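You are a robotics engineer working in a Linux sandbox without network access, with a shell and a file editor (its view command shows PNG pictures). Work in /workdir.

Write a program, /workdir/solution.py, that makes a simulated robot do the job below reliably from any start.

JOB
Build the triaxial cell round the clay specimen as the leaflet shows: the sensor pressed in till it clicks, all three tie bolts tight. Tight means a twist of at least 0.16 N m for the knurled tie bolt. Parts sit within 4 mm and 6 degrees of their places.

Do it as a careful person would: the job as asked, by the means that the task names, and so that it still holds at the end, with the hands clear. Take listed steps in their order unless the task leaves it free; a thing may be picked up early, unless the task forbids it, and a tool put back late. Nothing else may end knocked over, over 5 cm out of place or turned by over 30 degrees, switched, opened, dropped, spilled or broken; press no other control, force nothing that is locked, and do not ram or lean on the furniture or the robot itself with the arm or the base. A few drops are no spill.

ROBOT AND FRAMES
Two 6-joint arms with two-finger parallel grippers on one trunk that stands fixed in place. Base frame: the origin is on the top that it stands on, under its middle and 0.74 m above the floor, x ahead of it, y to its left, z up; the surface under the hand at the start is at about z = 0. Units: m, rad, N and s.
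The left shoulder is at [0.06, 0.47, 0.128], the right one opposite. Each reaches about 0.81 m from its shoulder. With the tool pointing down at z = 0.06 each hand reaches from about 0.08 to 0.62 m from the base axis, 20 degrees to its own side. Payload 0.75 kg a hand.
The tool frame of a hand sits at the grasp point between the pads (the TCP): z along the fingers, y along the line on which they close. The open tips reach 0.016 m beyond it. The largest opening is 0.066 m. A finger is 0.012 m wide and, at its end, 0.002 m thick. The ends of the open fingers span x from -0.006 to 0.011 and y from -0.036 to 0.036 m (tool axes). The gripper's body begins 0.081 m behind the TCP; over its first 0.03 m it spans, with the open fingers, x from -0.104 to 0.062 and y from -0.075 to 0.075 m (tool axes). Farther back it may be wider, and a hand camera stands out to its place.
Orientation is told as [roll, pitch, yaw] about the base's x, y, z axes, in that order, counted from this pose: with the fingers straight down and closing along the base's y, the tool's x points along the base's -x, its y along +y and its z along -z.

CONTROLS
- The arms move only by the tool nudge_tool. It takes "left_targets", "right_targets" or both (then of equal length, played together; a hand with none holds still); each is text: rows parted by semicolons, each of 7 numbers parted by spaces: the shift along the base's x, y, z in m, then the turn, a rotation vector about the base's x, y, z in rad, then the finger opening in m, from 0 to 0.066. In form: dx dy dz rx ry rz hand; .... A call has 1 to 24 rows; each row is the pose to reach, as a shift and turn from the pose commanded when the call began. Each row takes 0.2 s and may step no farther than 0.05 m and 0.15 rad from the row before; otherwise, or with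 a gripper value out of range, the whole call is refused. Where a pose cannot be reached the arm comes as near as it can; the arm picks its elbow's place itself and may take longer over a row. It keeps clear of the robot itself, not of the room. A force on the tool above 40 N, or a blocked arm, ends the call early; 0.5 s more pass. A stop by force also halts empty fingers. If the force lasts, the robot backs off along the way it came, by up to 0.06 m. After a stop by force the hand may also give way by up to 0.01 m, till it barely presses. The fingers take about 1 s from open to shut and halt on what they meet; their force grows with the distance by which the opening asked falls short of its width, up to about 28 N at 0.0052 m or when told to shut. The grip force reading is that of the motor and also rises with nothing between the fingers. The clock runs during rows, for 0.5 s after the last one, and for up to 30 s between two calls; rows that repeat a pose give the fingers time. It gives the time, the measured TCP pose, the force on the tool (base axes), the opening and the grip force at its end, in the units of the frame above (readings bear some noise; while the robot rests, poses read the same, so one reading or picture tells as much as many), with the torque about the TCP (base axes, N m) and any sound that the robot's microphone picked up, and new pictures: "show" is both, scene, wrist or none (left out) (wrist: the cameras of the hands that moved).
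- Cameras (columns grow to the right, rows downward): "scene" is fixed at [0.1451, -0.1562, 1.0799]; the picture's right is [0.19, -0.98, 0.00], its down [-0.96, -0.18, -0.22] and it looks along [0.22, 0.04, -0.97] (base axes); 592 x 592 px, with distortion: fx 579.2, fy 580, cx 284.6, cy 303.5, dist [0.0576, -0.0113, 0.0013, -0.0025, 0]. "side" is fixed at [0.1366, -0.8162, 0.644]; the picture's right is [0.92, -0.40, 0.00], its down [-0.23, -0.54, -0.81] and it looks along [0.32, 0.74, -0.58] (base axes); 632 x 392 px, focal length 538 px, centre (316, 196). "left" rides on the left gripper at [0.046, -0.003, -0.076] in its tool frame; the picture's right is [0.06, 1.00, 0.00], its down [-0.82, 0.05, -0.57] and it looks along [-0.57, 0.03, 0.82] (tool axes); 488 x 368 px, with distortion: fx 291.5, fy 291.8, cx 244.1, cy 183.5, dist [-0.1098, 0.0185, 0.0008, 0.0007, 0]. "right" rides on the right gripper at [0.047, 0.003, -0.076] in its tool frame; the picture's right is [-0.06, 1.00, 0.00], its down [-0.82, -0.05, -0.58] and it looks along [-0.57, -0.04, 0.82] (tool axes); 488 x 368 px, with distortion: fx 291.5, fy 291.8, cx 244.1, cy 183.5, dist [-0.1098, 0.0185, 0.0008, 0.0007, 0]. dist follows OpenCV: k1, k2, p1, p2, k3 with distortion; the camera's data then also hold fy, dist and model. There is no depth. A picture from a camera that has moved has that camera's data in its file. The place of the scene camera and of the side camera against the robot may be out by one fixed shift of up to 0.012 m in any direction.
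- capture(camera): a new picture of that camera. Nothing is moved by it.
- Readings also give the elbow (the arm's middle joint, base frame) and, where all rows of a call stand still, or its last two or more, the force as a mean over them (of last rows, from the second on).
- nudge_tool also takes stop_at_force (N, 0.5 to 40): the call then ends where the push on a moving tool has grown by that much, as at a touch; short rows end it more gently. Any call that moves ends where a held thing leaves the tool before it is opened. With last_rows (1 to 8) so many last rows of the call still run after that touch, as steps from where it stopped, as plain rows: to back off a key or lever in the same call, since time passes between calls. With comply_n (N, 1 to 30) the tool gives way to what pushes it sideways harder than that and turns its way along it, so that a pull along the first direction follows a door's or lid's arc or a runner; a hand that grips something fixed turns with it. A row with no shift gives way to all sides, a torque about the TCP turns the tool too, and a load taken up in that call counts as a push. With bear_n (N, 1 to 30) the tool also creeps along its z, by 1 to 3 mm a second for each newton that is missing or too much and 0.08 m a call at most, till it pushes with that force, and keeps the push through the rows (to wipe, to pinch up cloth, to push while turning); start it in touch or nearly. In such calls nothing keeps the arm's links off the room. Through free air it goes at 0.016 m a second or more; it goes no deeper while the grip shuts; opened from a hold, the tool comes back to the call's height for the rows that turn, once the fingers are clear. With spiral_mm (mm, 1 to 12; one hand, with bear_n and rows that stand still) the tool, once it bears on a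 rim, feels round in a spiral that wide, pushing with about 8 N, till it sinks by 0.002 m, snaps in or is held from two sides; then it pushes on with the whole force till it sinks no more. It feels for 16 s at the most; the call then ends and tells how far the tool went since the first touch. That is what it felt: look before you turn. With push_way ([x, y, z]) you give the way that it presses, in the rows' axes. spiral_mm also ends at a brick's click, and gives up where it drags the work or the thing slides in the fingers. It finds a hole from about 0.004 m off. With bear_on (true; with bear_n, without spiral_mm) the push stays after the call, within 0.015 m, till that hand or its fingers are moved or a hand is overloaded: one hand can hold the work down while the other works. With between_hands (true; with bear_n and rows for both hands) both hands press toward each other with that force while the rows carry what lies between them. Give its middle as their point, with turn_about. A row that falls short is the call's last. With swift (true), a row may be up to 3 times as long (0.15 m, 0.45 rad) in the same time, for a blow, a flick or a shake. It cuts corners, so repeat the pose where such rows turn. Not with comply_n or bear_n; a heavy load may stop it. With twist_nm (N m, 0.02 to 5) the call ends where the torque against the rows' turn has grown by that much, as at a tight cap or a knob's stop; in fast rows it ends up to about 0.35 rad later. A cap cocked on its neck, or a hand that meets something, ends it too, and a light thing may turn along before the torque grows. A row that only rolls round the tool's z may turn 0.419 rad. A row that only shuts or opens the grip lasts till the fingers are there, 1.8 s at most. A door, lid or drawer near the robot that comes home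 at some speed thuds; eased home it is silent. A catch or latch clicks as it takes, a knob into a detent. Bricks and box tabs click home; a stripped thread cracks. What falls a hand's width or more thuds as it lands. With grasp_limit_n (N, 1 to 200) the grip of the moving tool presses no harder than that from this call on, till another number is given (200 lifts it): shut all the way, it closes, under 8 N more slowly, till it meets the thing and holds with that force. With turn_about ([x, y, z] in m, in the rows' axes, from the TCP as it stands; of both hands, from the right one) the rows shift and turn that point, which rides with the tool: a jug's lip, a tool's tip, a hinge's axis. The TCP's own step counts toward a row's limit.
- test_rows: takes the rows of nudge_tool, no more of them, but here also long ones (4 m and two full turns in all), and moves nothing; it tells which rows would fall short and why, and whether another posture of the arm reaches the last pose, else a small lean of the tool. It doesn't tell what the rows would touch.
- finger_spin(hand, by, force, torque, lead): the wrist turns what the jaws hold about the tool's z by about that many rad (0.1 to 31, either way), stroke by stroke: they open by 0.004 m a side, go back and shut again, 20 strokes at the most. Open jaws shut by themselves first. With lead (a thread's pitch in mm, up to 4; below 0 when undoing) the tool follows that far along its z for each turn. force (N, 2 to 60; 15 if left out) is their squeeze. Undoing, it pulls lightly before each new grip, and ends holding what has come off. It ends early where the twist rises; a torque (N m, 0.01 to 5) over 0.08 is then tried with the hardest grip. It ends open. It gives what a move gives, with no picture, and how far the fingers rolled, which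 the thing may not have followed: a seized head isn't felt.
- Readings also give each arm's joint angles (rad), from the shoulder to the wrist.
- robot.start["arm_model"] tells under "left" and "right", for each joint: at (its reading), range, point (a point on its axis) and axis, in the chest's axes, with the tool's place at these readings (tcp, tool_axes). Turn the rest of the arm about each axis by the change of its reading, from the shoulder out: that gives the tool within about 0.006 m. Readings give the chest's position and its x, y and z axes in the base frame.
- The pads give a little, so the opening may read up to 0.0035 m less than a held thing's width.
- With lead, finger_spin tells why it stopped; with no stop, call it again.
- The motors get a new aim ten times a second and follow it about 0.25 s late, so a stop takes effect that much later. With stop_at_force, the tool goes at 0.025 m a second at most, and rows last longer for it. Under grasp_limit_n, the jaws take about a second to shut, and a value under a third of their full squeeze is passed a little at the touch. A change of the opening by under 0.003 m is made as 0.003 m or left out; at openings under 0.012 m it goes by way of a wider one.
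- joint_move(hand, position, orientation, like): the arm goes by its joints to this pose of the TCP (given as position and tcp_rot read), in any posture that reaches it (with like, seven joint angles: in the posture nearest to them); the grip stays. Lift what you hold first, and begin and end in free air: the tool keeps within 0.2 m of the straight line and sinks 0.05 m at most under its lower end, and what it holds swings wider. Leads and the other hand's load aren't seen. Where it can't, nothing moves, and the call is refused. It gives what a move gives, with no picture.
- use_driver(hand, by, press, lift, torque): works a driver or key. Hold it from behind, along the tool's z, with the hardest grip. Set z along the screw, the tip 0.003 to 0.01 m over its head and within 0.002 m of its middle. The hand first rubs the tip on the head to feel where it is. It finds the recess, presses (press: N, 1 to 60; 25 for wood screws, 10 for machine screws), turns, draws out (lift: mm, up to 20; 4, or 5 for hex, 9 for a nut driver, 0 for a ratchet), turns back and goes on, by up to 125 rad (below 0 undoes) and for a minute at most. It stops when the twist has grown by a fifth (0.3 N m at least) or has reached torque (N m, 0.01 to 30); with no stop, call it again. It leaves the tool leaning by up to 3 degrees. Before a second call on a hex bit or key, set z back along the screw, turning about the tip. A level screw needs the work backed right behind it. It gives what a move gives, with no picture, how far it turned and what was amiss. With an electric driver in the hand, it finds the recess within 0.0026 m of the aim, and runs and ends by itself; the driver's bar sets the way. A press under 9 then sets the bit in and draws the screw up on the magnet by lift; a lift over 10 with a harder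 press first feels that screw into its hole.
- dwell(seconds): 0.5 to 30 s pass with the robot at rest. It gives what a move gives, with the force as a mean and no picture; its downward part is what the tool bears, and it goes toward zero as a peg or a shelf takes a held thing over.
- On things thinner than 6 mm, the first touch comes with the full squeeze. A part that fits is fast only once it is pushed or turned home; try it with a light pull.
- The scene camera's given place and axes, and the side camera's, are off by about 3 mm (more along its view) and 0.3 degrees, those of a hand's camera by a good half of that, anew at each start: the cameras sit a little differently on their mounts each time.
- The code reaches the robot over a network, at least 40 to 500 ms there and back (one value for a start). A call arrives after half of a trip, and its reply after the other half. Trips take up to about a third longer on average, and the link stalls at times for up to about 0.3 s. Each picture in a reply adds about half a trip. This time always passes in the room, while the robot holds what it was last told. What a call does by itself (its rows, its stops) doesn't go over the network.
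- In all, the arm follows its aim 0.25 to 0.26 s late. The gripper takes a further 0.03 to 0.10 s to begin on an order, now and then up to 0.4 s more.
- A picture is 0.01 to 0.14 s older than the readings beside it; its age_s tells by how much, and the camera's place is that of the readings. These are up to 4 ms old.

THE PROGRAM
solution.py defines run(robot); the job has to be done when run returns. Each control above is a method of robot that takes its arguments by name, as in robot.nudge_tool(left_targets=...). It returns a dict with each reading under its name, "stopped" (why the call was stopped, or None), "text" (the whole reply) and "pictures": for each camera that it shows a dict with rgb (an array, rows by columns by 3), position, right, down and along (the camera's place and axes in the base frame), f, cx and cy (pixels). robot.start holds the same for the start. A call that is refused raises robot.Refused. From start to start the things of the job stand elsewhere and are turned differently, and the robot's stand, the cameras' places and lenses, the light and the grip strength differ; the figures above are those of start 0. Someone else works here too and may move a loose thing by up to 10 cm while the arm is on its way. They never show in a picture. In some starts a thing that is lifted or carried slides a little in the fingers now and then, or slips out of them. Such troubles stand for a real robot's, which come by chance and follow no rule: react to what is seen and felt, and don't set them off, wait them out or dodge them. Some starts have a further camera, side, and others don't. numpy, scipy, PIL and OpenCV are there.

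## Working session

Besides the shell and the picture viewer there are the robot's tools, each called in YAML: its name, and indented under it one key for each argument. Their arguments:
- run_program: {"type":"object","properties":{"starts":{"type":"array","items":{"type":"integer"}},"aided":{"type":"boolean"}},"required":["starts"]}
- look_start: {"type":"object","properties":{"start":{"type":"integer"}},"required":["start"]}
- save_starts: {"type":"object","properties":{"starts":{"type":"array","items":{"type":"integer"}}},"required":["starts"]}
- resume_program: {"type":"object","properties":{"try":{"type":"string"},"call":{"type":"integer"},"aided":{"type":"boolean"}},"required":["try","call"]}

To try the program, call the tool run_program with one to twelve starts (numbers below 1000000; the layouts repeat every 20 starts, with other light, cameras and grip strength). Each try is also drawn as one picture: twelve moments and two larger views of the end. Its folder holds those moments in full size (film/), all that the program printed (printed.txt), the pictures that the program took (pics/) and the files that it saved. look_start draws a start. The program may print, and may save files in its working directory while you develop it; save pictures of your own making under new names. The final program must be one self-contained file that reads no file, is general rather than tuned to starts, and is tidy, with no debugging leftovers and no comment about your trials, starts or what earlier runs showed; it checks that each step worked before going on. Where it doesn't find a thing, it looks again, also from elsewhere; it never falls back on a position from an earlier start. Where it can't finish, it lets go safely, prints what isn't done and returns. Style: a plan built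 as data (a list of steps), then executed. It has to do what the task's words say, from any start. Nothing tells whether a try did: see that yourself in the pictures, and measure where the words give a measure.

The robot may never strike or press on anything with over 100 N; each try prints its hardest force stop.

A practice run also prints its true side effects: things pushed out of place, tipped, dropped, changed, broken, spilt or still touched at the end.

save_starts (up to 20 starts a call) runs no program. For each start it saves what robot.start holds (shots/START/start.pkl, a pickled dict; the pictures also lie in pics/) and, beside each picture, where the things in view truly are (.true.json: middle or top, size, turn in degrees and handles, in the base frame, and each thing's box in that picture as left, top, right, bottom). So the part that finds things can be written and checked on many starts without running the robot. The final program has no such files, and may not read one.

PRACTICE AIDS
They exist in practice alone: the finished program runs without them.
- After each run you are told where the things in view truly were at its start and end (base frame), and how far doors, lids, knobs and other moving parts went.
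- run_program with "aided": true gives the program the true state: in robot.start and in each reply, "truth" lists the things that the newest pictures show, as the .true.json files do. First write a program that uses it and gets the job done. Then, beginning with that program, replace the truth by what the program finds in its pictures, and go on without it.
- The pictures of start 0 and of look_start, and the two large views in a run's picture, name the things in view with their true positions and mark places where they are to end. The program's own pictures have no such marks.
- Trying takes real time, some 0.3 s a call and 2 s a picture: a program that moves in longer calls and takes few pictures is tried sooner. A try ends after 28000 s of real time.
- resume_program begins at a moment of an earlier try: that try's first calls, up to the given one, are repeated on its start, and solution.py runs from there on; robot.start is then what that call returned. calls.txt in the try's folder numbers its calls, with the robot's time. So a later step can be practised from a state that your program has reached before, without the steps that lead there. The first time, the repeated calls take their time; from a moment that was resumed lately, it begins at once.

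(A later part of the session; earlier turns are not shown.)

```bash
cd /workdir; cat src/a_geometry.py src/b_shapes.py
```

```text
"""Builds the triaxial cell round the clay specimen, in the order of the leaflet.

One Kalman filter holds the pose of every part and the errors of the arms and cameras. It is fed
by fitting the outlines of the parts to the edges in the pictures. Each part is looked at before
it is taken, in the hand, over its seat and after it is let go; the free hand lends its camera.
"""
import itertools
from collections import Counter, namedtuple
from contextlib import suppress
from functools import cache, cached_property

import cv2
import numpy as np
from numpy.linalg import inv, norm
from scipy.spatial.distance import cdist
from scipy.spatial.transform import Rotation

MM = 0.001
X, Y, Z = np.eye(3)


class Trouble(Exception):
    """A step did not go as planned."""


# ---------------------------------------------------------------- frames

def skew(v):
    return np.array([[0, -v[2], v[1]], [v[2], 0, -v[0]], [-v[1], v[0], 0]])


def turn(axis, angle):
    """The rotation about an axis, for one angle or many."""
    angle = np.asarray(angle)[..., None, None]
    return np.eye(3) + np.sin(angle) * skew(axis) + (1 - np.cos(angle)) * (skew(axis) @ skew(axis))


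def rigid(rotation=np.eye(3), position=np.zeros(3)):
    frame = np.zeros(np.broadcast_shapes(np.shape(rotation)[:-2], np.shape(position)[:-1]) + (4, 4))
    frame[..., :3, :3], frame[..., :3, 3], frame[..., 3, 3] = rotation, position, 1
    return frame


def shift(offset):
    return rigid(position=offset)


def carry(frame, points):
    return points @ frame[..., :3, :3].swapaxes(-1, -2) + frame[..., None, :3, 3]


def exp6(step):
    return rigid(Rotation.from_rotvec(step[3:]).as_matrix(), step[:3])


def log6(frame):
    return np.r_[frame[:3, 3], Rotation.from_matrix(frame[:3, :3]).as_rotvec()]


def adjoint(frame):
    """Takes a small motion in the frame's own axes to one about the outer origin."""
    rotation = frame[:3, :3]
    return np.block([[rotation, skew(frame[:3, 3]) @ rotation], [np.zeros((3, 3)), rotation]])


def spread(millimetres, milliradians):
    """The six standard deviations of a pose."""
    return np.r_[np.broadcast_to(millimetres, 3), np.broadcast_to(milliradians, 3)] / 1000


def scatter(sigma, axes=np.eye(4)):
    """The covariance of a frame that is in doubt along and about these axes."""
    root = adjoint(axes) * sigma
    return root @ root.T


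def wrap(angle, period=2 * np.pi):
    return (angle + period / 2) % period - period / 2


def bearing(vector):
    return np.arctan2(vector[..., 1], vector[..., 0])


def level(angle):
    """The level unit vector with this bearing."""
    return np.stack([np.cos(angle), np.sin(angle), np.zeros_like(angle)], -1)


def is_lying(frame):
    return frame[2, 2] < 0.7


# ---------------------------------------------------------------- the arms' build

HANDS = ('left', 'right')
OTHER = {'left': 'right', 'right': 'left'}
SHOULDER = {'left': np.array([0.06, 0.47, 0.128]), 'right': np.array([0.06, -0.47, 0.128])}
JOINT_SIGNS = {'left': np.array([-1, 1, 1, -1, 1, -1]), 'right': np.ones(6)}
UPPER_ARM, FOREARM, HAND_LENGTH = np.array([0.05955, 0, 0.3]), 0.3, 0.1997
STRETCHED = np.arctan2(UPPER_ARM[0], UPPER_ARM[2])
JOINT_LOW = np.array([-3.02, -1.78, STRETCHED + 0.28, -3.02, 0.15, -3.02])
JOINT_HIGH = np.array([3.02, 1.19, 3.07, 3.02, 2.17, 3.02])
FINGERS_DOWN = np.diag([-1.0, 1.0, -1.0])
WIDE_OPEN = 0.066


def forward(angles):
    """The tool frame from the shoulder, and the motion that each joint gives it."""
    rotation, point, motions = np.eye(3), np.zeros(3), []
    links = (0 * Z, UPPER_ARM, FOREARM * Z, 0 * Z, 0 * Z, HAND_LENGTH * Z)
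    for axis, angle, link in zip((Z, Y, Y, Z, Y, Z), angles, links):
        rotation = rotation @ turn(axis, angle)
        motions.append(np.r_[skew(point) @ rotation @ axis, rotation @ axis])
        point = point + rotation @ link
    return rigid(rotation, point), np.transpose(motions)


def inverse(tools):
    """The joint angles for tool frames given from the shoulder; too far ones come out stretched."""
    wrist = tools[..., :3, 3] - HAND_LENGTH * tools[..., :3, 2]
    upper = norm(UPPER_ARM)
    bend = np.arccos(np.clip(((wrist ** 2).sum(-1) - upper ** 2 - FOREARM ** 2) / (2 * upper * FOREARM), -1, 1))
    waist, elbow = bearing(wrist), bend + STRETCHED
    shoulder = (np.arctan2(norm(wrist[..., :2], axis=-1), wrist[..., 2]) - STRETCHED
                - np.arctan2(FOREARM * np.sin(bend), upper + FOREARM * np.cos(bend)))
    rest = (turn(Z, waist) @ turn(Y, shoulder + elbow)).swapaxes(-1, -2) @ tools[..., :3, :3]
    return np.stack([waist, shoulder, elbow, bearing(rest[..., 2]), np.arccos(np.clip(rest[..., 2, 2], -1, 1)),
                     np.arctan2(rest[..., 2, 1], -rest[..., 2, 0])], -1)


def attitude(heading, tilt, roll=0.0):
    """The tool's axes when its camera faces the heading and its fingers are tilted that way."""
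    return turn(Z, heading) @ turn(Y, -np.asarray(tilt)) @ turn(X, roll) @ FINGERS_DOWN


def to_polar(hand, tool):
    """Bearing, radius and height about the shoulder, then heading from that bearing, tilt and roll."""
    offset = tool[..., :3, 3] - SHOULDER[hand]
    heading, pitch, roll = Rotation.from_matrix(tool[..., :3, :3] @ FINGERS_DOWN).as_euler('ZYX').T
    return np.stack([bearing(offset), norm(offset[..., :2], axis=-1), tool[..., 2, 3],
                     wrap(heading - bearing(offset)), -pitch, roll], -1)


def from_polar(hand, polar):
    angle, radius, height, heading, tilt, roll = np.moveaxis(np.asarray(polar, float), -1, 0)
    position = SHOULDER[hand] * (X + Y) + radius[..., None] * level(angle) + height[..., None] * Z
    return rigid(attitude(angle + heading, tilt, roll), position)


def read_tool(reply, hand):
    rotation = Rotation.from_euler('xyz', reply[f'{hand}_tcp_rot']).as_matrix() @ FINGERS_DOWN
    return rigid(rotation, reply[f'{hand}_position'])


def read_camera(picture):
    axes = np.transpose([picture['right'], picture['down'], picture['along']])
    return rigid(Rotation.from_matrix(axes).as_matrix(), picture['position'])


def read_angles(reply, hand, tools):
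    """Joint angles finer than the joint readings, from those and from readings of the tool frame."""
    angles = np.array(reply[f'{hand}_joint angles'])[[0, 1, 3, 4, 5, 6]] * JOINT_SIGNS[hand]
    tool, motions = forward(angles)
    noise = spread(0.25, 0.8)
    rows = [np.eye(6) / 0.0007] + [adjoint(inv(tool)) @ motions / noise[:, None]] * len(tools)
    misses = [np.zeros(6)] + [log6(inv(shift(SHOULDER[hand]) @ tool) @ read) / noise for read in tools]
    return angles + np.linalg.lstsq(np.vstack(rows), np.concatenate(misses), rcond=None)[0]


# ---------------------------------------------------------------- the shapes of the parts (given in mm)

Drum = namedtuple('Drum', 'x y low high radius edges')      # edges: top rim, bottom rim, sides
Spot = namedtuple('Spot', 'point colour')
# Upright, the fingertips have to stay above the floor. Lying, a part may also be taken at other heights and widths.
# The squeeze and the weight are in N.
Grip = namedtuple('Grip', 'height floor width squeeze weight others', defaults=[()])
Shape = namedtuple('Shape', 'drums spots lines blocks grip symmetry', defaults=((), (), None, None))


def drum(low, high, radius, edges='', at=(0, 0)):
    return Drum(at[0] * MM, at[1] * MM, low * MM, high * MM, radius * MM, edges)


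def spots(colour, *points):
    return [Spot(np.array(point) * MM, colour) for point in points]


def ring(radius, height, count, phase=0.0):
    return radius * level(phase + np.arange(count) * 2 * np.pi / count) + height * Z


def lines(*corners):
    return [np.array(pair) * MM for pair in zip(corners, corners[1:])]


def block(low, high, frame=np.eye(4)):
    return frame @ shift(np.add(low, high) * MM / 2), np.subtract(high, low) * MM / 2


HARDEST = 200
BOLT_CIRCLE, INSERT_TOP, PORT = 46, 34, np.array([0, -110, 36])
BOLT_TURNS = turn(Z, np.arange(3) * 2 * np.pi / 3)
INSERTS, SLOTS = BOLT_TURNS @ [0, BOLT_CIRCLE, INSERT_TOP], BOLT_TURNS @ [0, BOLT_CIRCLE, 12]
PEDESTAL_TOP, GASKET_TOP, RACK_TOP = 42, 24, 8
BOLT_SOCKETS, EMPTY_SOCKETS = [(-80, 0), (0, 0), (80, 0)], [(-42, -84), (42, -84)]
LEAFLET_FACE = rigid(turn(X, np.radians(-30)), 3 * MM * Z)

BASE = Shape(
    drums=[drum(0, 22.6, 75, 't'), drum(22.6, 24, 73.5), drum(24, 24, 30.4, 't'), drum(24, 28.8, 25.5, 't'),
           drum(29, PEDESTAL_TOP, 17.2, 't'), drum(24, 36, 10.9, 't', PORT), drum(36, 36, 6.7, 't', PORT)]
    + [part for at in INSERTS for part in (drum(24, 34, 9, 't', at), drum(34, 34, 5.2, 't', at))],
    lines=lines((-16, -80, 22.8), (-16, -128.5, 22.8), (16, -128.5, 22.8), (16, -80, 22.8)),
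    blocks=[block((-16, -129, 0), (16, -70, 24)), block((-106, -16, 0), (106, 16, 30))],
    spots=spots('steel', (0, 0, 42)) + spots('iron', *ring(63, 24, 6), (0, -86, 24))
    + spots('brass', PORT + 8.5 * X, PORT - 8.5 * X, *(INSERTS + 6.5 * X), *(INSERTS - 6.5 * X))
    + spots('-iron', *ring(92, 20, 4, np.pi / 4)),
    symmetry=1)
SENSOR = Shape(
    drums=[drum(-10, 20.4, 11.5, 'tbs'), drum(20.4, 22, 10.1, 't'), drum(22, 29, 6, 'tbs'), drum(29, 30, 5, 't'),
           drum(-17, -10, 12, 'bs'), drum(-29, -17, 4.8, 'bs')],
    spots=spots('yellow', (0, 0, 6), (0, 0, -3), (0, 0, 15)) + spots('steel', (0, 0, -20), (0, 0, -26))
    + spots('black', (0, 0, 27)),
    grip=Grip(6 * MM, -18 * MM, 23 * MM, HARDEST, 0.5, np.array([(16, 23), (-4, 23), (-14.5, 24), (-26.5, 10)]) * MM))
STONE = Shape(
    drums=[drum(0, 8, 17.5, 'tb')],
    spots=spots('stone', (0, 0, 8), *ring(12, 8, 5)) + spots('-stone', *ring(27, 4, 8)),
    grip=Grip(4 * MM, 0, 35 * MM, HARDEST, 0.2))
CLAY = Shape(
    drums=[drum(0, 70, 17.5, 'tbs')],
    spots=spots('clay', (0, 0, 35), (0, 0, 8), *ring(12, 66, 4), *ring(12, 12, 4, np.pi / 4)),
    grip=Grip(52 * MM, 0, 35 * MM, 4, 1.0))
CAP = Shape(
    drums=[drum(0, 16, 17.5, 'tb'), drum(16, 16, 6.3, 't')],
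    spots=spots('steel', (0, 0, 16)) + spots('black', *ring(12, 16, 6)) + spots('-black', *ring(32, 8, 6)),
    grip=Grip(10 * MM, 0, 35 * MM, HARDEST, 0.2))
TUBE = Shape(
    drums=[drum(0, 132, 30, 'tbs')],
    spots=spots('glass', (0, 0, 66), *ring(24, 125, 6), *ring(24, 10, 6), *ring(24, 66, 6)),
    grip=Grip(112 * MM, 0, 60 * MM, HARDEST, 0.8))
HEAD = Shape(
    drums=[drum(6, 18, 57, 'tb'), drum(0, 6, 25.5), drum(18, 36, 14, 't'), drum(36, 36, 6.7, 't')],
    lines=[line @ rotation.T for rotation in BOLT_TURNS
           for line in lines((-3.5, 56, 18), (-3.5, 42.6, 18), (3.5, 42.6, 18), (3.5, 56, 18))],
    spots=spots('-red', (0, 0, 36)) + spots('red', *ring(48, 18, 6)) + spots('brass', *ring(10, 36, 3))
    + spots('-red', *ring(47, 18, 3, np.pi / 2), *ring(53, 18, 3, np.pi / 2)),
    grip=Grip(27 * MM, 19 * MM, 28 * MM, HARDEST, 3.0), symmetry=3)
BOLT = Shape(
    drums=[drum(172.65, 174, 12.9, 't'), drum(160.7, 172.65, 13.45, 'tbs'), drum(147, 160.7, 4.5),
           drum(144, 147, 7.75, 'b'), drum(0, 144, 3, 'bs')],
    spots=spots('brass', (0, 0, 170), *ring(8, 170, 4)) + spots('shaft', (0, 0, 120), (0, 0, 60)),
    grip=Grip(167 * MM, 155 * MM, 27 * MM, 26, 0.8))
RAM = Shape(
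    drums=[drum(61, 74, 9.85, 'tbs'), drum(74, 75, 8.7), drum(0, 61, 4.9, 'bs')],
    spots=spots('steel', (0, 0, 75), *ring(5, 75, 3)) + spots('shaft', (0, 0, 42), (0, 0, 30), (0, 0, 18), (0, 0, 5))
    + spots('-shaft', *ring(13, 25, 6)),
    grip=Grip(68 * MM, 55 * MM, 20 * MM, HARDEST, 0.4))
RACK = Shape(
    drums=[drum(RACK_TOP, 48, 9, 't', at) for at in BOLT_SOCKETS] + [drum(RACK_TOP, 34, 10, '', at) for at in EMPTY_SOCKETS],
    lines=lines((-110, -112, 8), (-110, 28, 8), (110, 28, 8), (110, -112, 8), (-110, -112, 8)),
    blocks=[block((-110, -112, 0), (110, 28, RACK_TOP))],
    spots=spots('brass', (0, 0, 182), (-80, 0, 182), (80, 0, 182), (-87, 0, 182), (87, 0, 182), (0, 8, 182), (0, -8, 182))
    + spots('iron', *itertools.product((-100, 0, 100), (-102, -50), [8])),
    symmetry=1)
LEAFLET = Shape(
    drums=[],
    lines=[carry(LEAFLET_FACE, line) for line in lines((-210, 0, 0), (210, 0, 0), (210, 0, 297), (-210, 0, 297), (-210, 0, 0))],
    blocks=[block((-210, 0, 0), (210, 5, 300), LEAFLET_FACE), block((-210, 0, 0), (210, 193, 10))],
    spots=[Spot(carry(LEAFLET_FACE, np.array([x, 0, z]) * MM)[0], colour) for colour, x, z in (
        [('paper', x, z) for x in (0, -200, 200, -100, 100) for z in (8, 150, 290)]
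        + [('-paper', x, z) for x in (-225, 225) for z in (30, 150, 270)] + [('-paper', x, -15) for x in (-150, 0, 150)])],
    symmetry=1)

LONG_PARTS = ('sensor', 'clay', 'tube', 'bolt', 'ram')
SHAPES = {'base': BASE, 'rack': RACK, 'leaflet': LEAFLET, 'head': HEAD, 'clay': CLAY, 'sensor': SENSOR,
          'stone 1': STONE, 'stone 2': STONE, 'cap': CAP, 'tube': TUBE, 'ram': RAM,
          'bolt 1': BOLT, 'bolt 2': BOLT, 'bolt 3': BOLT}


def axis_ends(shape):
    return np.outer([min(part.low for part in shape.drums), max(part.high for part in shape.drums)], Z)


def skin(shape):
    """Points all over the drums of a shape."""
    points = []
    for x, y, low, high, radius, _ in shape.drums:
        for height in np.linspace(low, high, int((high - low) / 0.015) + 2):
            points.append(ring(radius, height, int(radius / 0.003) + 2) + [x, y, 0])
    return np.vstack(points)


# ---------------------------------------------------------------- the shape of the robot

FINGER_SECTIONS = np.array([(16, -6, 6.5, 0, 2), (-10, -14, 11, 3.5, 13), (-32, -22, 16, 6, 23),
                            (-48, -28, 27, 8, 27), (-72, -22, 22, 11, 30)])
HAND_BALLS = [[(x, y, -93, 18) for x in (-14, 14) for y in (-60, -30, 0, 30, 60)],
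              [(50, 0, -81, 14), (32, 0, -92, 10)],
              [(-83, -12, -106, 25), (-83, 12, -106, 25), (-48, 0, -118, 18)],
              [(0, -15, -122, 30), (0, 15, -122, 30), (0, 0, -160, 36), (0, 0, -200, 42)]]
FIXTURES = Shape(drums=[drum(0, 50, 48), drum(50, 140, 32), drum(140, 600, 45, at=(-60, 0))]
                 + [part for at in SHOULDER.values()
                    for part in (drum(0, 20, 105, at=at / MM), drum(0, 180, 66, at=at / MM))], spots=[])


def finger(side, opening, heights):
    """Points round one finger at these places along the tool's axis."""
    x_low, x_high, y_in, y_out = (np.interp(heights, *FINGER_SECTIONS[::-1, [0, k]].T) for k in (1, 2, 3, 4))
    corners = ((x_low, y_in), (x_high, y_in), (x_low, y_out), (x_high, y_out), ((x_low + x_high) / 2, y_out))
    return np.vstack([np.c_[x, side * (y + opening / MM / 2), heights] for x, y in corners]) * MM


def robot_links(hand, tools, opening, heights=(16, 8, -2, -12, -23, -35, -48, -66)):
    """For tool frames, the links of an arm as groups of balls: their centres and radii. The fingers come first."""
    links = []
    for side in (-1, 1):
        points = finger(side, opening, np.array(heights))
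        links.append((carry(tools, points), np.zeros(len(points))))
    links += [(carry(tools, np.array(balls)[:, :3] * MM), np.array(balls)[:, 3] * MM) for balls in HAND_BALLS]
    angles = inverse(shift(-SHOULDER[hand]) @ tools)
    elbow = SHOULDER[hand] + turn(Z, angles[..., 0]) @ turn(Y, angles[..., 1]) @ UPPER_ARM
    wrist = tools[..., :3, 3] - HAND_LENGTH * tools[..., :3, 2]
    for end, shares, radii in ((wrist, np.linspace(0, 0.86, 7), [52, 45, 32, 30, 30, 34, 40]),
                               (SHOULDER[hand], np.linspace(0.15, 0.45, 3), [42, 32, 32])):
        links.append((elbow[..., None, :] + shares[:, None] * (end - elbow)[..., None, :], np.array(radii) * MM))
    return links


class Solids:
    """Drums and blocks in the room, to measure distances to and to cast rays at."""

    def __init__(self, placed):
        frames, halves, self.round = [], [], []
        for shape, pose in placed:
            drums = [(shift([x, y, (low + high) / 2]), (radius, radius, (high - low) / 2))
                     for x, y, low, high, radius, _ in shape.drums if high > low]
            for frame, half in drums + list(shape.blocks):
                frames.append(pose @ frame)
                halves.append(half)
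            self.round += [True] * len(drums) + [False] * len(shape.blocks)
        self.inward = inv(np.reshape(frames, (-1, 4, 4)))
        self.halves, self.round = np.reshape(halves, (-1, 3)), np.array(self.round, bool)

    def distance(self, points, far=0.12):
        """From each point to the nearest solid, up to the far limit."""
        flat = points.reshape(-1, 3)
        nearest = np.full(len(flat), far)
        for inward, half, is_round in zip(self.inward, self.halves, self.round):
            local = flat @ inward[:3, :3].T + inward[:3, 3]
            near = np.flatnonzero((np.abs(local[:, 0]) < half[0] + far) & (np.abs(local[:, 1]) < half[1] + far))
            out = np.abs(local[near]) - half
            if is_round:
                out = np.c_[np.hypot(local[near, 0], local[near, 1]) - half[0], out[:, 2]]
            nearest[near] = np.minimum(nearest[near], norm(np.maximum(out, 0), axis=1) + np.minimum(out.max(1), 0))
        return nearest.reshape(points.shape[:-1])

    def hide(self, points, eye, grown):
        """Which points have a drum, grown by that much, between them and the eye."""
        inward, halves = self.inward[self.round], self.halves[self.round] + grown
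        start = carry(inward, points)
        ray = carry(inward, eye[None]) - start + 1e-9
        ends = (np.array([-1, 1])[:, None, None] * halves[:, 2:] - start[..., 2]) / ray[..., 2]
        first, last = np.maximum(ends.min(0), 0), np.minimum(ends.max(0), 1)
        closest = np.clip(-(start * ray)[..., :2].sum(-1) / (ray[..., :2] ** 2).sum(-1), first, last)
        return ((first < last) & (norm((start + closest[..., None] * ray)[..., :2], axis=-1) < halves[:, :1])).any(0)
```

```bash
cd /workdir; cat src/d_world.py src/e_eyes.py
```

```text
# ---------------------------------------------------------------- the filter

SLACK = spread(0.6, 2.0)
PAD = 10 * MM       # from the tool's origin to the middle of the pads


class World:
    """What is known of the parts and of the robot's errors: named blocks of six numbers, filtered."""

    def __init__(self, start):
        self.value, self.block, self.cov = {}, {}, np.zeros((0, 0))
        self.shape, self.holder = {}, {}
        self.angles, self.opening, self.lens_as_read = {}, {}, {}
        for hand in HANDS:
            tool = read_tool(start, hand)
            self.lens_as_read[hand] = inv(tool) @ read_camera(start['pictures'][hand])
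            self.angles[hand] = read_angles(start, hand, [tool])
            self.opening[hand] = start[f'{hand}_opening']
            self.put((hand, 'mount'), shift(SHOULDER[hand]), spread(6, 6))
            self.put((hand, 'joints'), np.zeros(6), np.array([12, 10, 10, 40, 30, 45]) / 1000)
            self.put((hand, 'slack'), np.eye(4), SLACK)
            self.put((hand, 'lens'), self.lens_as_read[hand], spread(1.5, 4))
        self.put('scene', read_camera(start['pictures']['scene']), spread(7, 5))

    def put(self, name, value, sigma):
        """Starts a block afresh."""
        if name not in self.block:
            self.block[name] = slice(len(self.cov), len(self.cov) + 6)
            self.cov = np.pad(self.cov, (0, 6))
        self.value[name] = value
        self.cov[self.block[name]] = self.cov[:, self.block[name]] = 0
        self.loosen(name, sigma)

    def loosen(self, name, sigma, axes=np.eye(4)):
        self.cov[self.block[name], self.block[name]] += scatter(sigma, axes)

    def add(self, name, shape, pose, sigma, holder=None):
        self.shape[name], self.holder[name] = shape, holder
        self.put(name, pose, sigma)

    def forget(self, name):
        self.shape.pop(name, None)
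        self.holder[name] = None

    def note_angles(self, hand, angles):
        """Takes in a reading; the farther the arm has gone, the more of its slack is new."""
        kept = np.exp(-norm(angles - self.angles[hand]) / 0.4) * 0.93
        name = hand, 'slack'
        self.value[name] = exp6(kept * log6(self.value[name]))
        self.cov[self.block[name]] *= kept
        self.cov[:, self.block[name]] *= kept
        self.loosen(name, SLACK * np.sqrt(1 - kept ** 2))
        self.angles[hand] = angles

    def chain(self, name, parent=None):
        """The frame of a block on top of its parent, and its motion for each number of the state."""
        frame, slope = parent or (np.eye(4), np.zeros((6, len(self.cov))))
        frame, slope = frame @ self.value[name], slope.copy()
        slope[:, self.block[name]] += adjoint(frame)
        return frame, slope

    def chain_tool(self, hand):
        mount, slope = self.chain((hand, 'mount'))
        tool, motions = forward(self.angles[hand] + self.value[hand, 'joints'])
        slope[:, self.block[hand, 'joints']] = adjoint(mount) @ motions
        return self.chain((hand, 'slack'), (mount @ tool, slope))

    def chain_camera(self, camera):
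        return self.chain((camera, 'lens'), self.chain_tool(camera)) if camera in HANDS else self.chain(camera)

    def chain_holder(self, holder):
        return holder and (self.chain_tool(holder) if holder in HANDS else self.chain_part(holder))

    def chain_part(self, name):
        return self.chain(name, self.chain_holder(self.holder[name]))

    def tool(self, hand):
        return self.chain_tool(hand)[0]

    def camera(self, camera):
        return self.chain_camera(camera)[0]

    def pose(self, name):
        return self.chain_part(name)[0]

    def held(self, hand):
        return next((name for name, holder in self.holder.items() if holder == hand), None)

    def in_hand(self, name):
        return self.holder[name] in HANDS

    def pads(self, name):
        """The middle of the pads in the frame of the part that they hold."""
        return inv(self.value[name]) @ shift(PAD * Z)

    def solids(self, but=()):
        """The fixtures and the parts that are not in a hand."""
        return Solids([(FIXTURES, np.eye(4))] + [(shape, self.pose(name)) for name, shape in self.shape.items()
                                                 if name not in but and not self.in_hand(name)])

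    def angles_for(self, hand, tools):
        """The joint readings at which the tool truly has these frames."""
        nominal = inv(self.value[hand, 'mount']) @ tools @ inv(self.value[hand, 'slack'])
        return inverse(nominal) - self.value[hand, 'joints']

    def tools_at(self, hand, readings):
        nominal = np.array([forward(angles + self.value[hand, 'joints'])[0] for angles in readings])
        return self.value[hand, 'mount'] @ nominal @ self.value[hand, 'slack']

    def seen_from(self, camera, name):
        """A part's frame in a camera's, and its motion in its own axes for each number of the state."""
        (eye, eye_slope), (pose, slope) = self.chain_camera(camera), self.chain_part(name)
        return inv(eye) @ pose, adjoint(inv(pose)) @ (slope - eye_slope)

    def hand_over(self, name, holder):
        """From now on the part rides with this hand or this other part, or with nothing."""
        pose, slope = self.chain_part(name)
        parent, parent_slope = self.chain_holder(holder) or (np.eye(4), 0)
        change = np.eye(len(self.cov))
        change[self.block[name]] = adjoint(inv(pose)) @ (slope - parent_slope)
        self.cov = change @ self.cov @ change.T
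        self.value[name], self.holder[name] = inv(parent) @ pose, holder

    def grasp(self, name, hand):
        """The fingers have shut on a part: its axis now lies midway between them."""
        self.hand_over(name, hand)
        self.loosen(name, spread([1, 1, 0.4], [12, 12, 8]))
        points = self.shape[name].grip.height * Z + [[0, 0, 0], [0, 0, 0.03]]

        def miss_and_slope():
            across = self.value[name][1, :3]
            slope = np.zeros((2, len(self.cov)))
            slope[:, self.block[name]] = np.c_[[across] * 2, np.cross(points, across)]
            return -carry(self.value[name], points)[:, 1], slope
        self.update(miss_and_slope, np.diag(np.array([0.25, 0.6]) ** -2) / MM ** 2)

    def update(self, miss_and_slope, weight, pull=0):
        """An iterated Kalman update. The function gives what the state misses a measurement by, and its slope."""
        before, step = dict(self.value), np.zeros(len(self.cov))
        for _ in range(2):
            miss, slope = miss_and_slope()
            gain = self.cov @ slope.T @ inv(weight @ slope @ self.cov @ slope.T + np.eye(len(miss)))
            step = gain @ (weight @ (miss + slope @ step) + pull)
            for name, value in before.items():
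                part = step[self.block[name]]
                self.value[name] = value + part if value.ndim == 1 else value @ exp6(part)
        self.cov -= gain @ weight @ slope @ self.cov
        self.cov = (self.cov + self.cov.T) / 2


# ---------------------------------------------------------------- following and finding the parts

TABLE_LOW, TABLE_HIGH = np.array([-0.06, -0.62]), np.array([0.78, 0.58])
SCENERY = ('rack', 'leaflet')
FAINT = ('tube', 'ram')
LEEWAY = scatter(spread(1.0, 8))
# How a part moves between the pads: from one look to the next, when it is lifted or pressed, and when it slides.
CREEP, GIVE, SLIDE = spread([0.2, 0.05, 0.2], [1, 1.5, 1]), spread([0.3, 0.15, 0.3], [8, 12, 8]), spread([4, 0, 4], [0, 70, 0])
SHOVE = spread([0.6, 0.6, 0], [0, 0, 8])


def table_grid(step, low=TABLE_LOW, high=TABLE_HIGH):
    x, y = np.meshgrid(*(np.arange(first, last, step) for first, last in zip(low, high)))
    return np.c_[x.ravel(), y.ravel(), np.zeros(x.size)]


def lying_frame(shape):
    """A turned part at rest on its side, with its axis along x."""
    ends = np.array([(height, part.radius) for part in shape.drums for height in (part.low, part.high)])
    middle = (ends[:, 0].min() + ends[:, 0].max()) / 2
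    slopes = np.linspace(-0.12, 0.12, 49)[:, None]
    heights = (ends[:, 1] * np.cos(slopes) - (ends[:, 0] - middle) * np.sin(slopes)).max(1)
    return rigid(turn(Y, np.pi / 2 - slopes[heights.argmin(), 0]), heights.min() * Z) @ shift(-middle * Z)


def resting_frames(shape, lying):
    """The ways in which a shape may rest, each with its first spot over the origin."""
    rest = lying_frame(shape) if lying else np.eye(4)
    rest = shift(-carry(rest, shape.spots[0].point)[0] * (X + Y)) @ rest
    sector = 2 * np.pi / (1 if lying else shape.symmetry or 360)
    return rigid(turn(Z, np.arange(0, sector - 1e-3, np.radians(10 if lying else 4)))) @ rest


def resting_spread(pose, millimetres, milliradians, tipping=1.0):
    """The doubt in a resting part's pose, in its own axes: along the table and about the vertical, little else."""
    upward = np.abs(pose[2, :3])
    return spread(millimetres * (1 - upward ** 2) + 0.15, milliradians * upward ** 2 + tipping)


def is_surprise(fit, guess, cov):
    """Whether a fit lies farther from a guess than the doubt in both explains."""
    pull = fit.weight @ log6(inv(guess) @ fit.frame) + fit.pull
    weight = fit.weight + inv(LEEWAY) / 100
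    return pull @ np.linalg.solve(weight + weight @ cov @ weight, pull) > 30


class Eyes:
    """Takes pictures and puts what they show into the filter."""

    def __init__(self, world, arms):
        self.world, self.arms = world, arms
        self.table_colour, self.missed = {}, Counter()

    def view(self, camera):
        world, view = self.world, View(camera, self.arms.picture(camera))
        view.angles = world.angles.get(camera)
        inward = inv(world.camera(camera))
        for hand in HANDS:
            links = robot_links(hand, world.tool(hand), world.opening[hand], np.arange(16, -72, -4))
            for centres, radii in links[:2] if hand == camera else links:
                view.block_out(carry(inward, centres), radii, 6 if hand == camera else 3)
        grid = table_grid(0.012, (0.05, -0.55), (0.55, 0.45))
        rays = carry(inward, grid)
        rays = rays[view.shows(rays) & (norm(rays, axis=1) < 2.2 * world.camera(camera)[2, 3])]
        rays = rays[~self.screens(view).hide(rays, np.zeros(3), 8 * MM)]
        if len(rays) > 40:
            self.table_colour[camera] = np.median(view.at(view.colours, view.project(rays)), axis=0)
        view.table = self.table_colour.setdefault(camera, np.median(view.colours, axis=(0, 1)))
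        return view

    def screens(self, view, but=None):
        inward = inv(self.world.camera(view.camera))
        return Solids([(FIXTURES, inward)] + [(shape, inward @ self.world.pose(name))
                                              for name, shape in self.world.shape.items() if name != but])

    def take_in(self, view, name, fit):
        def miss_and_slope():
            frame, slope = self.world.seen_from(view.camera, name)
            return log6(inv(frame) @ fit.frame), slope
        self.world.update(miss_and_slope, fit.weight, fit.pull)

    def best_fit(self, view, name, guess, cov):
        """Fits a part near a guess. The camera of the hand that holds it also looks whether it has slid."""
        world = self.world
        fitter = Fitter(view, world.shape[name], self.screens(view, name))
        fit = fitter.fit(guess, cov + LEEWAY)
        if fit and fit.support < 0.7 and world.holder[name] == view.camera:
            slid = fitter.fit(guess, cov + LEEWAY + scatter(SLIDE, world.pads(name)))
            if slid and slid.count > 40 and slid.support > max(fit.support + 0.2, 0.62):
                return slid
        return fit

    def track(self, view, name):
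        """Refines a part from a picture. Says True if it is there, False if it is not, None if it cannot be told."""
        world, holder = self.world, self.world.holder[name]
        guess, slope = world.seen_from(view.camera, name)
        cov = slope @ world.cov @ slope.T
        fit = view.resolves(guess[:3, 3]) and self.best_fit(view, name, guess, cov)
        if not fit:
            return None
        if fit.support < (0.5 if fit.colour > 0.15 or holder else 0.7):
            return False
        if fit.colour < 0.15 and fit.count < 60:
            return None
        if is_surprise(fit, guess, cov):
            if fit.support < (0.8 if name in FAINT else 0.62) or fit.count < 30 or holder == 'base':
                return False
            if holder:
                moved = GIVE + SLIDE * (holder == view.camera)
                if is_surprise(fit, guess, cov + scatter(moved, world.pads(name))):
                    return False
                world.loosen(name, moved, world.pads(name))
            elif name == 'base' and view.camera in HANDS:
                world.loosen((view.camera, 'slack'), 2 * SLACK)
                world.loosen(name, SHOVE)
            else:
                world.loosen(name, np.abs(log6(inv(guess) @ fit.frame)))
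        self.take_in(view, name, fit)
        return True

    def check_slots(self, view):
        """The rim of the head plate fits however it is turned, so its slots are searched for by themselves."""
        world = self.world
        angle = Fitter(view, HEAD, self.screens(view, 'head')).better_turn(world.seen_from(view.camera, 'head')[0])
        if angle:
            world.value['head'] = world.value['head'] @ rigid(turn(Z, angle))
            world.loosen('head', spread(0, [0, 0, 15]))
            self.track(view, 'head')

    def look(self, camera):
        """A picture, and for each known part whether it was seen in its place."""
        view = self.view(camera)
        view.seen = {name: self.track(view, name) for name in SHAPES if name in self.world.shape and name not in SCENERY}
        for name, seen in view.seen.items():
            self.missed[name] = 0 if seen else self.missed[name] + (seen is False)
        riders = [seen for name, seen in view.seen.items() if self.world.holder[name] == 'base']
        if riders.count(True) > riders.count(False) + 1:
            self.missed['base'] = 0        # glare may hide the base, but what stands on it tells that it is there
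        if view.seen.get('head') and camera in HANDS:
            self.check_slots(view)
        return view

    def free_cells(self, name, cells):
        """Those places on the table or the rack's plate where a loose part could rest."""
        world = self.world
        if 'leaflet' in world.shape and name != 'leaflet':
            x, y, _ = carry(inv(world.pose('leaflet')), cells).T
            cells = cells[(y < -0.005) | (np.abs(x) > 0.215 + 0.2 * y)]
        if 'rack' in world.shape:
            on_rack = Solids([(RACK, world.pose('rack'))]).distance(cells + 4 * MM * Z) < 6 * MM
            cells = np.vstack([cells, cells[on_rack] + RACK_TOP * MM * Z])
        return cells[world.solids([name]).distance(cells + 12 * MM * Z, 0.02) > 6 * MM]

    def likely_poses(self, view, name, lying, near=None, most=15):
        """The resting poses at which the spots of a part best have their colours."""
        shape, inward = SHAPES[name], inv(self.world.camera(view.camera))
        rests, step = resting_frames(shape, lying), 3 * MM
        if name == 'leaflet':
            rests, step = rests[rests[:, 0, 1] > 0.5], 9 * MM       # it is large, and it faces the robot
        offsets = carry(rests, np.array([spot.point for spot in shape.spots]))
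        cells = self.free_cells(name, table_grid(step) if near is None else table_grid(step, near[:2] - 0.14, near[:2] + 0.14))
        points = carry(inward, cells + offsets[0, 0])
        first = view.likeness(shape.spots[0].colour, view.project(points)) * view.shows(points) * view.resolves(points)
        likely, kept = np.flatnonzero(first > 0.25), []
        for batch in np.array_split(likely, len(likely) * len(rests) // 100000 + 1):
            cell, rest = np.repeat(batch, len(rests)), np.tile(np.arange(len(rests)), len(batch))
            lost = 1 - first[cell]
            for k, spot in enumerate(shape.spots[1:], 1):
                points = carry(inward, cells[cell] + offsets[rest, k])
                lost = lost + np.where(view.shows(points), 1 - view.likeness(spot.colour, view.project(points)), 0.5)
                keep = lost < 0.55 * k + 1
                cell, rest, lost = cell[keep], rest[keep], lost[keep]
            keep = np.argsort(lost)[:5000]
            kept.append((cell[keep], rest[keep], lost[keep]))
        cell, rest, lost = map(np.concatenate, zip(*kept))
        poses = []
        while len(cell) and len(poses) < most:
            best = lost.argmin()
            poses.append((1 - lost[best] / len(shape.spots), shift(cells[cell[best]]) @ rests[rest[best]]))
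            keep = norm(cells[cell] - cells[cell[best]], axis=1) > 4 * step
            cell, rest, lost = cell[keep], rest[keep], lost[keep]
        return poses

    def recall(self, views):
        """Goes through pictures, setting the arm back in the filter to where it was for each."""
        now = dict(self.world.angles)
        for view in views:
            if view.camera in HANDS:
                self.world.note_angles(view.camera, view.angles)
            yield view
        for hand in HANDS:
            self.world.note_angles(hand, now[hand])

    def evidence(self, view, name, pose):
        """How much a picture speaks for a part resting about there, or against it; and the pose that fits."""
        eye = self.world.camera(view.camera)
        doubt = resting_spread(pose, 9 if name == 'leaflet' else 3, 50) + spread(3 * eye[2, 3], 3)
        fit = Fitter(view, SHAPES[name], self.screens(view, name)).fit(inv(eye) @ pose, np.diag(doubt ** 2))
        if fit is None or not view.resolves(fit.frame[:3, 3]):
            return 0, pose
        foot = carry(eye @ fit.frame @ inv(pose), pose[:3, 3])[0]
        foot = eye[:3, 3] + (foot - eye[:3, 3]) * (pose[2, 3] - eye[2, 3]) / (foot[2] - eye[2, 3])
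        return (fit.support * np.sqrt(fit.colour) - 0.45) * min(1, fit.count / 25), rigid(pose[:3, :3], foot)

    def find(self, name, views, ways, hints=()):
        """Looks for a part, upright or lying as the ways allow, and enters it anew if the pictures agree on a place."""
        candidates, poses, near = [], [], hints[0][:3, 3] if hints else None
        for view in self.recall(views):
            guesses = [guess for lying in ways for guess in self.likely_poses(view, name, lying, near)]
            for likeness, pose in guesses + [(1, hint) for hint in hints]:
                evidence, pose = self.evidence(view, name, pose)
                candidates.append((likeness * (evidence + 0.45), pose))
        for _, pose in sorted(candidates, key=lambda candidate: -candidate[0]):
            if len(poses) < 12 and all(norm((pose - other)[:3, 3]) > 7 * MM for other in poses):
                poses.append(pose)
        sums = np.sum([[self.evidence(view, name, pose)[0] for pose in poses] for view in self.recall(views)], axis=0)
        if not poses or sums.max() < 0.1:
            return False
        pose = poses[sums.argmax()]
        turning = 100 if SHAPES[name].symmetry or is_lying(pose) else 0
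        self.world.add(name, SHAPES[name], pose, resting_spread(pose, 12 if len(views) == 1 else 4, turning))
        self.missed[name] = 0
        return any([self.track(view, name) for view in self.recall(views)]) or self.world.forget(name)
```

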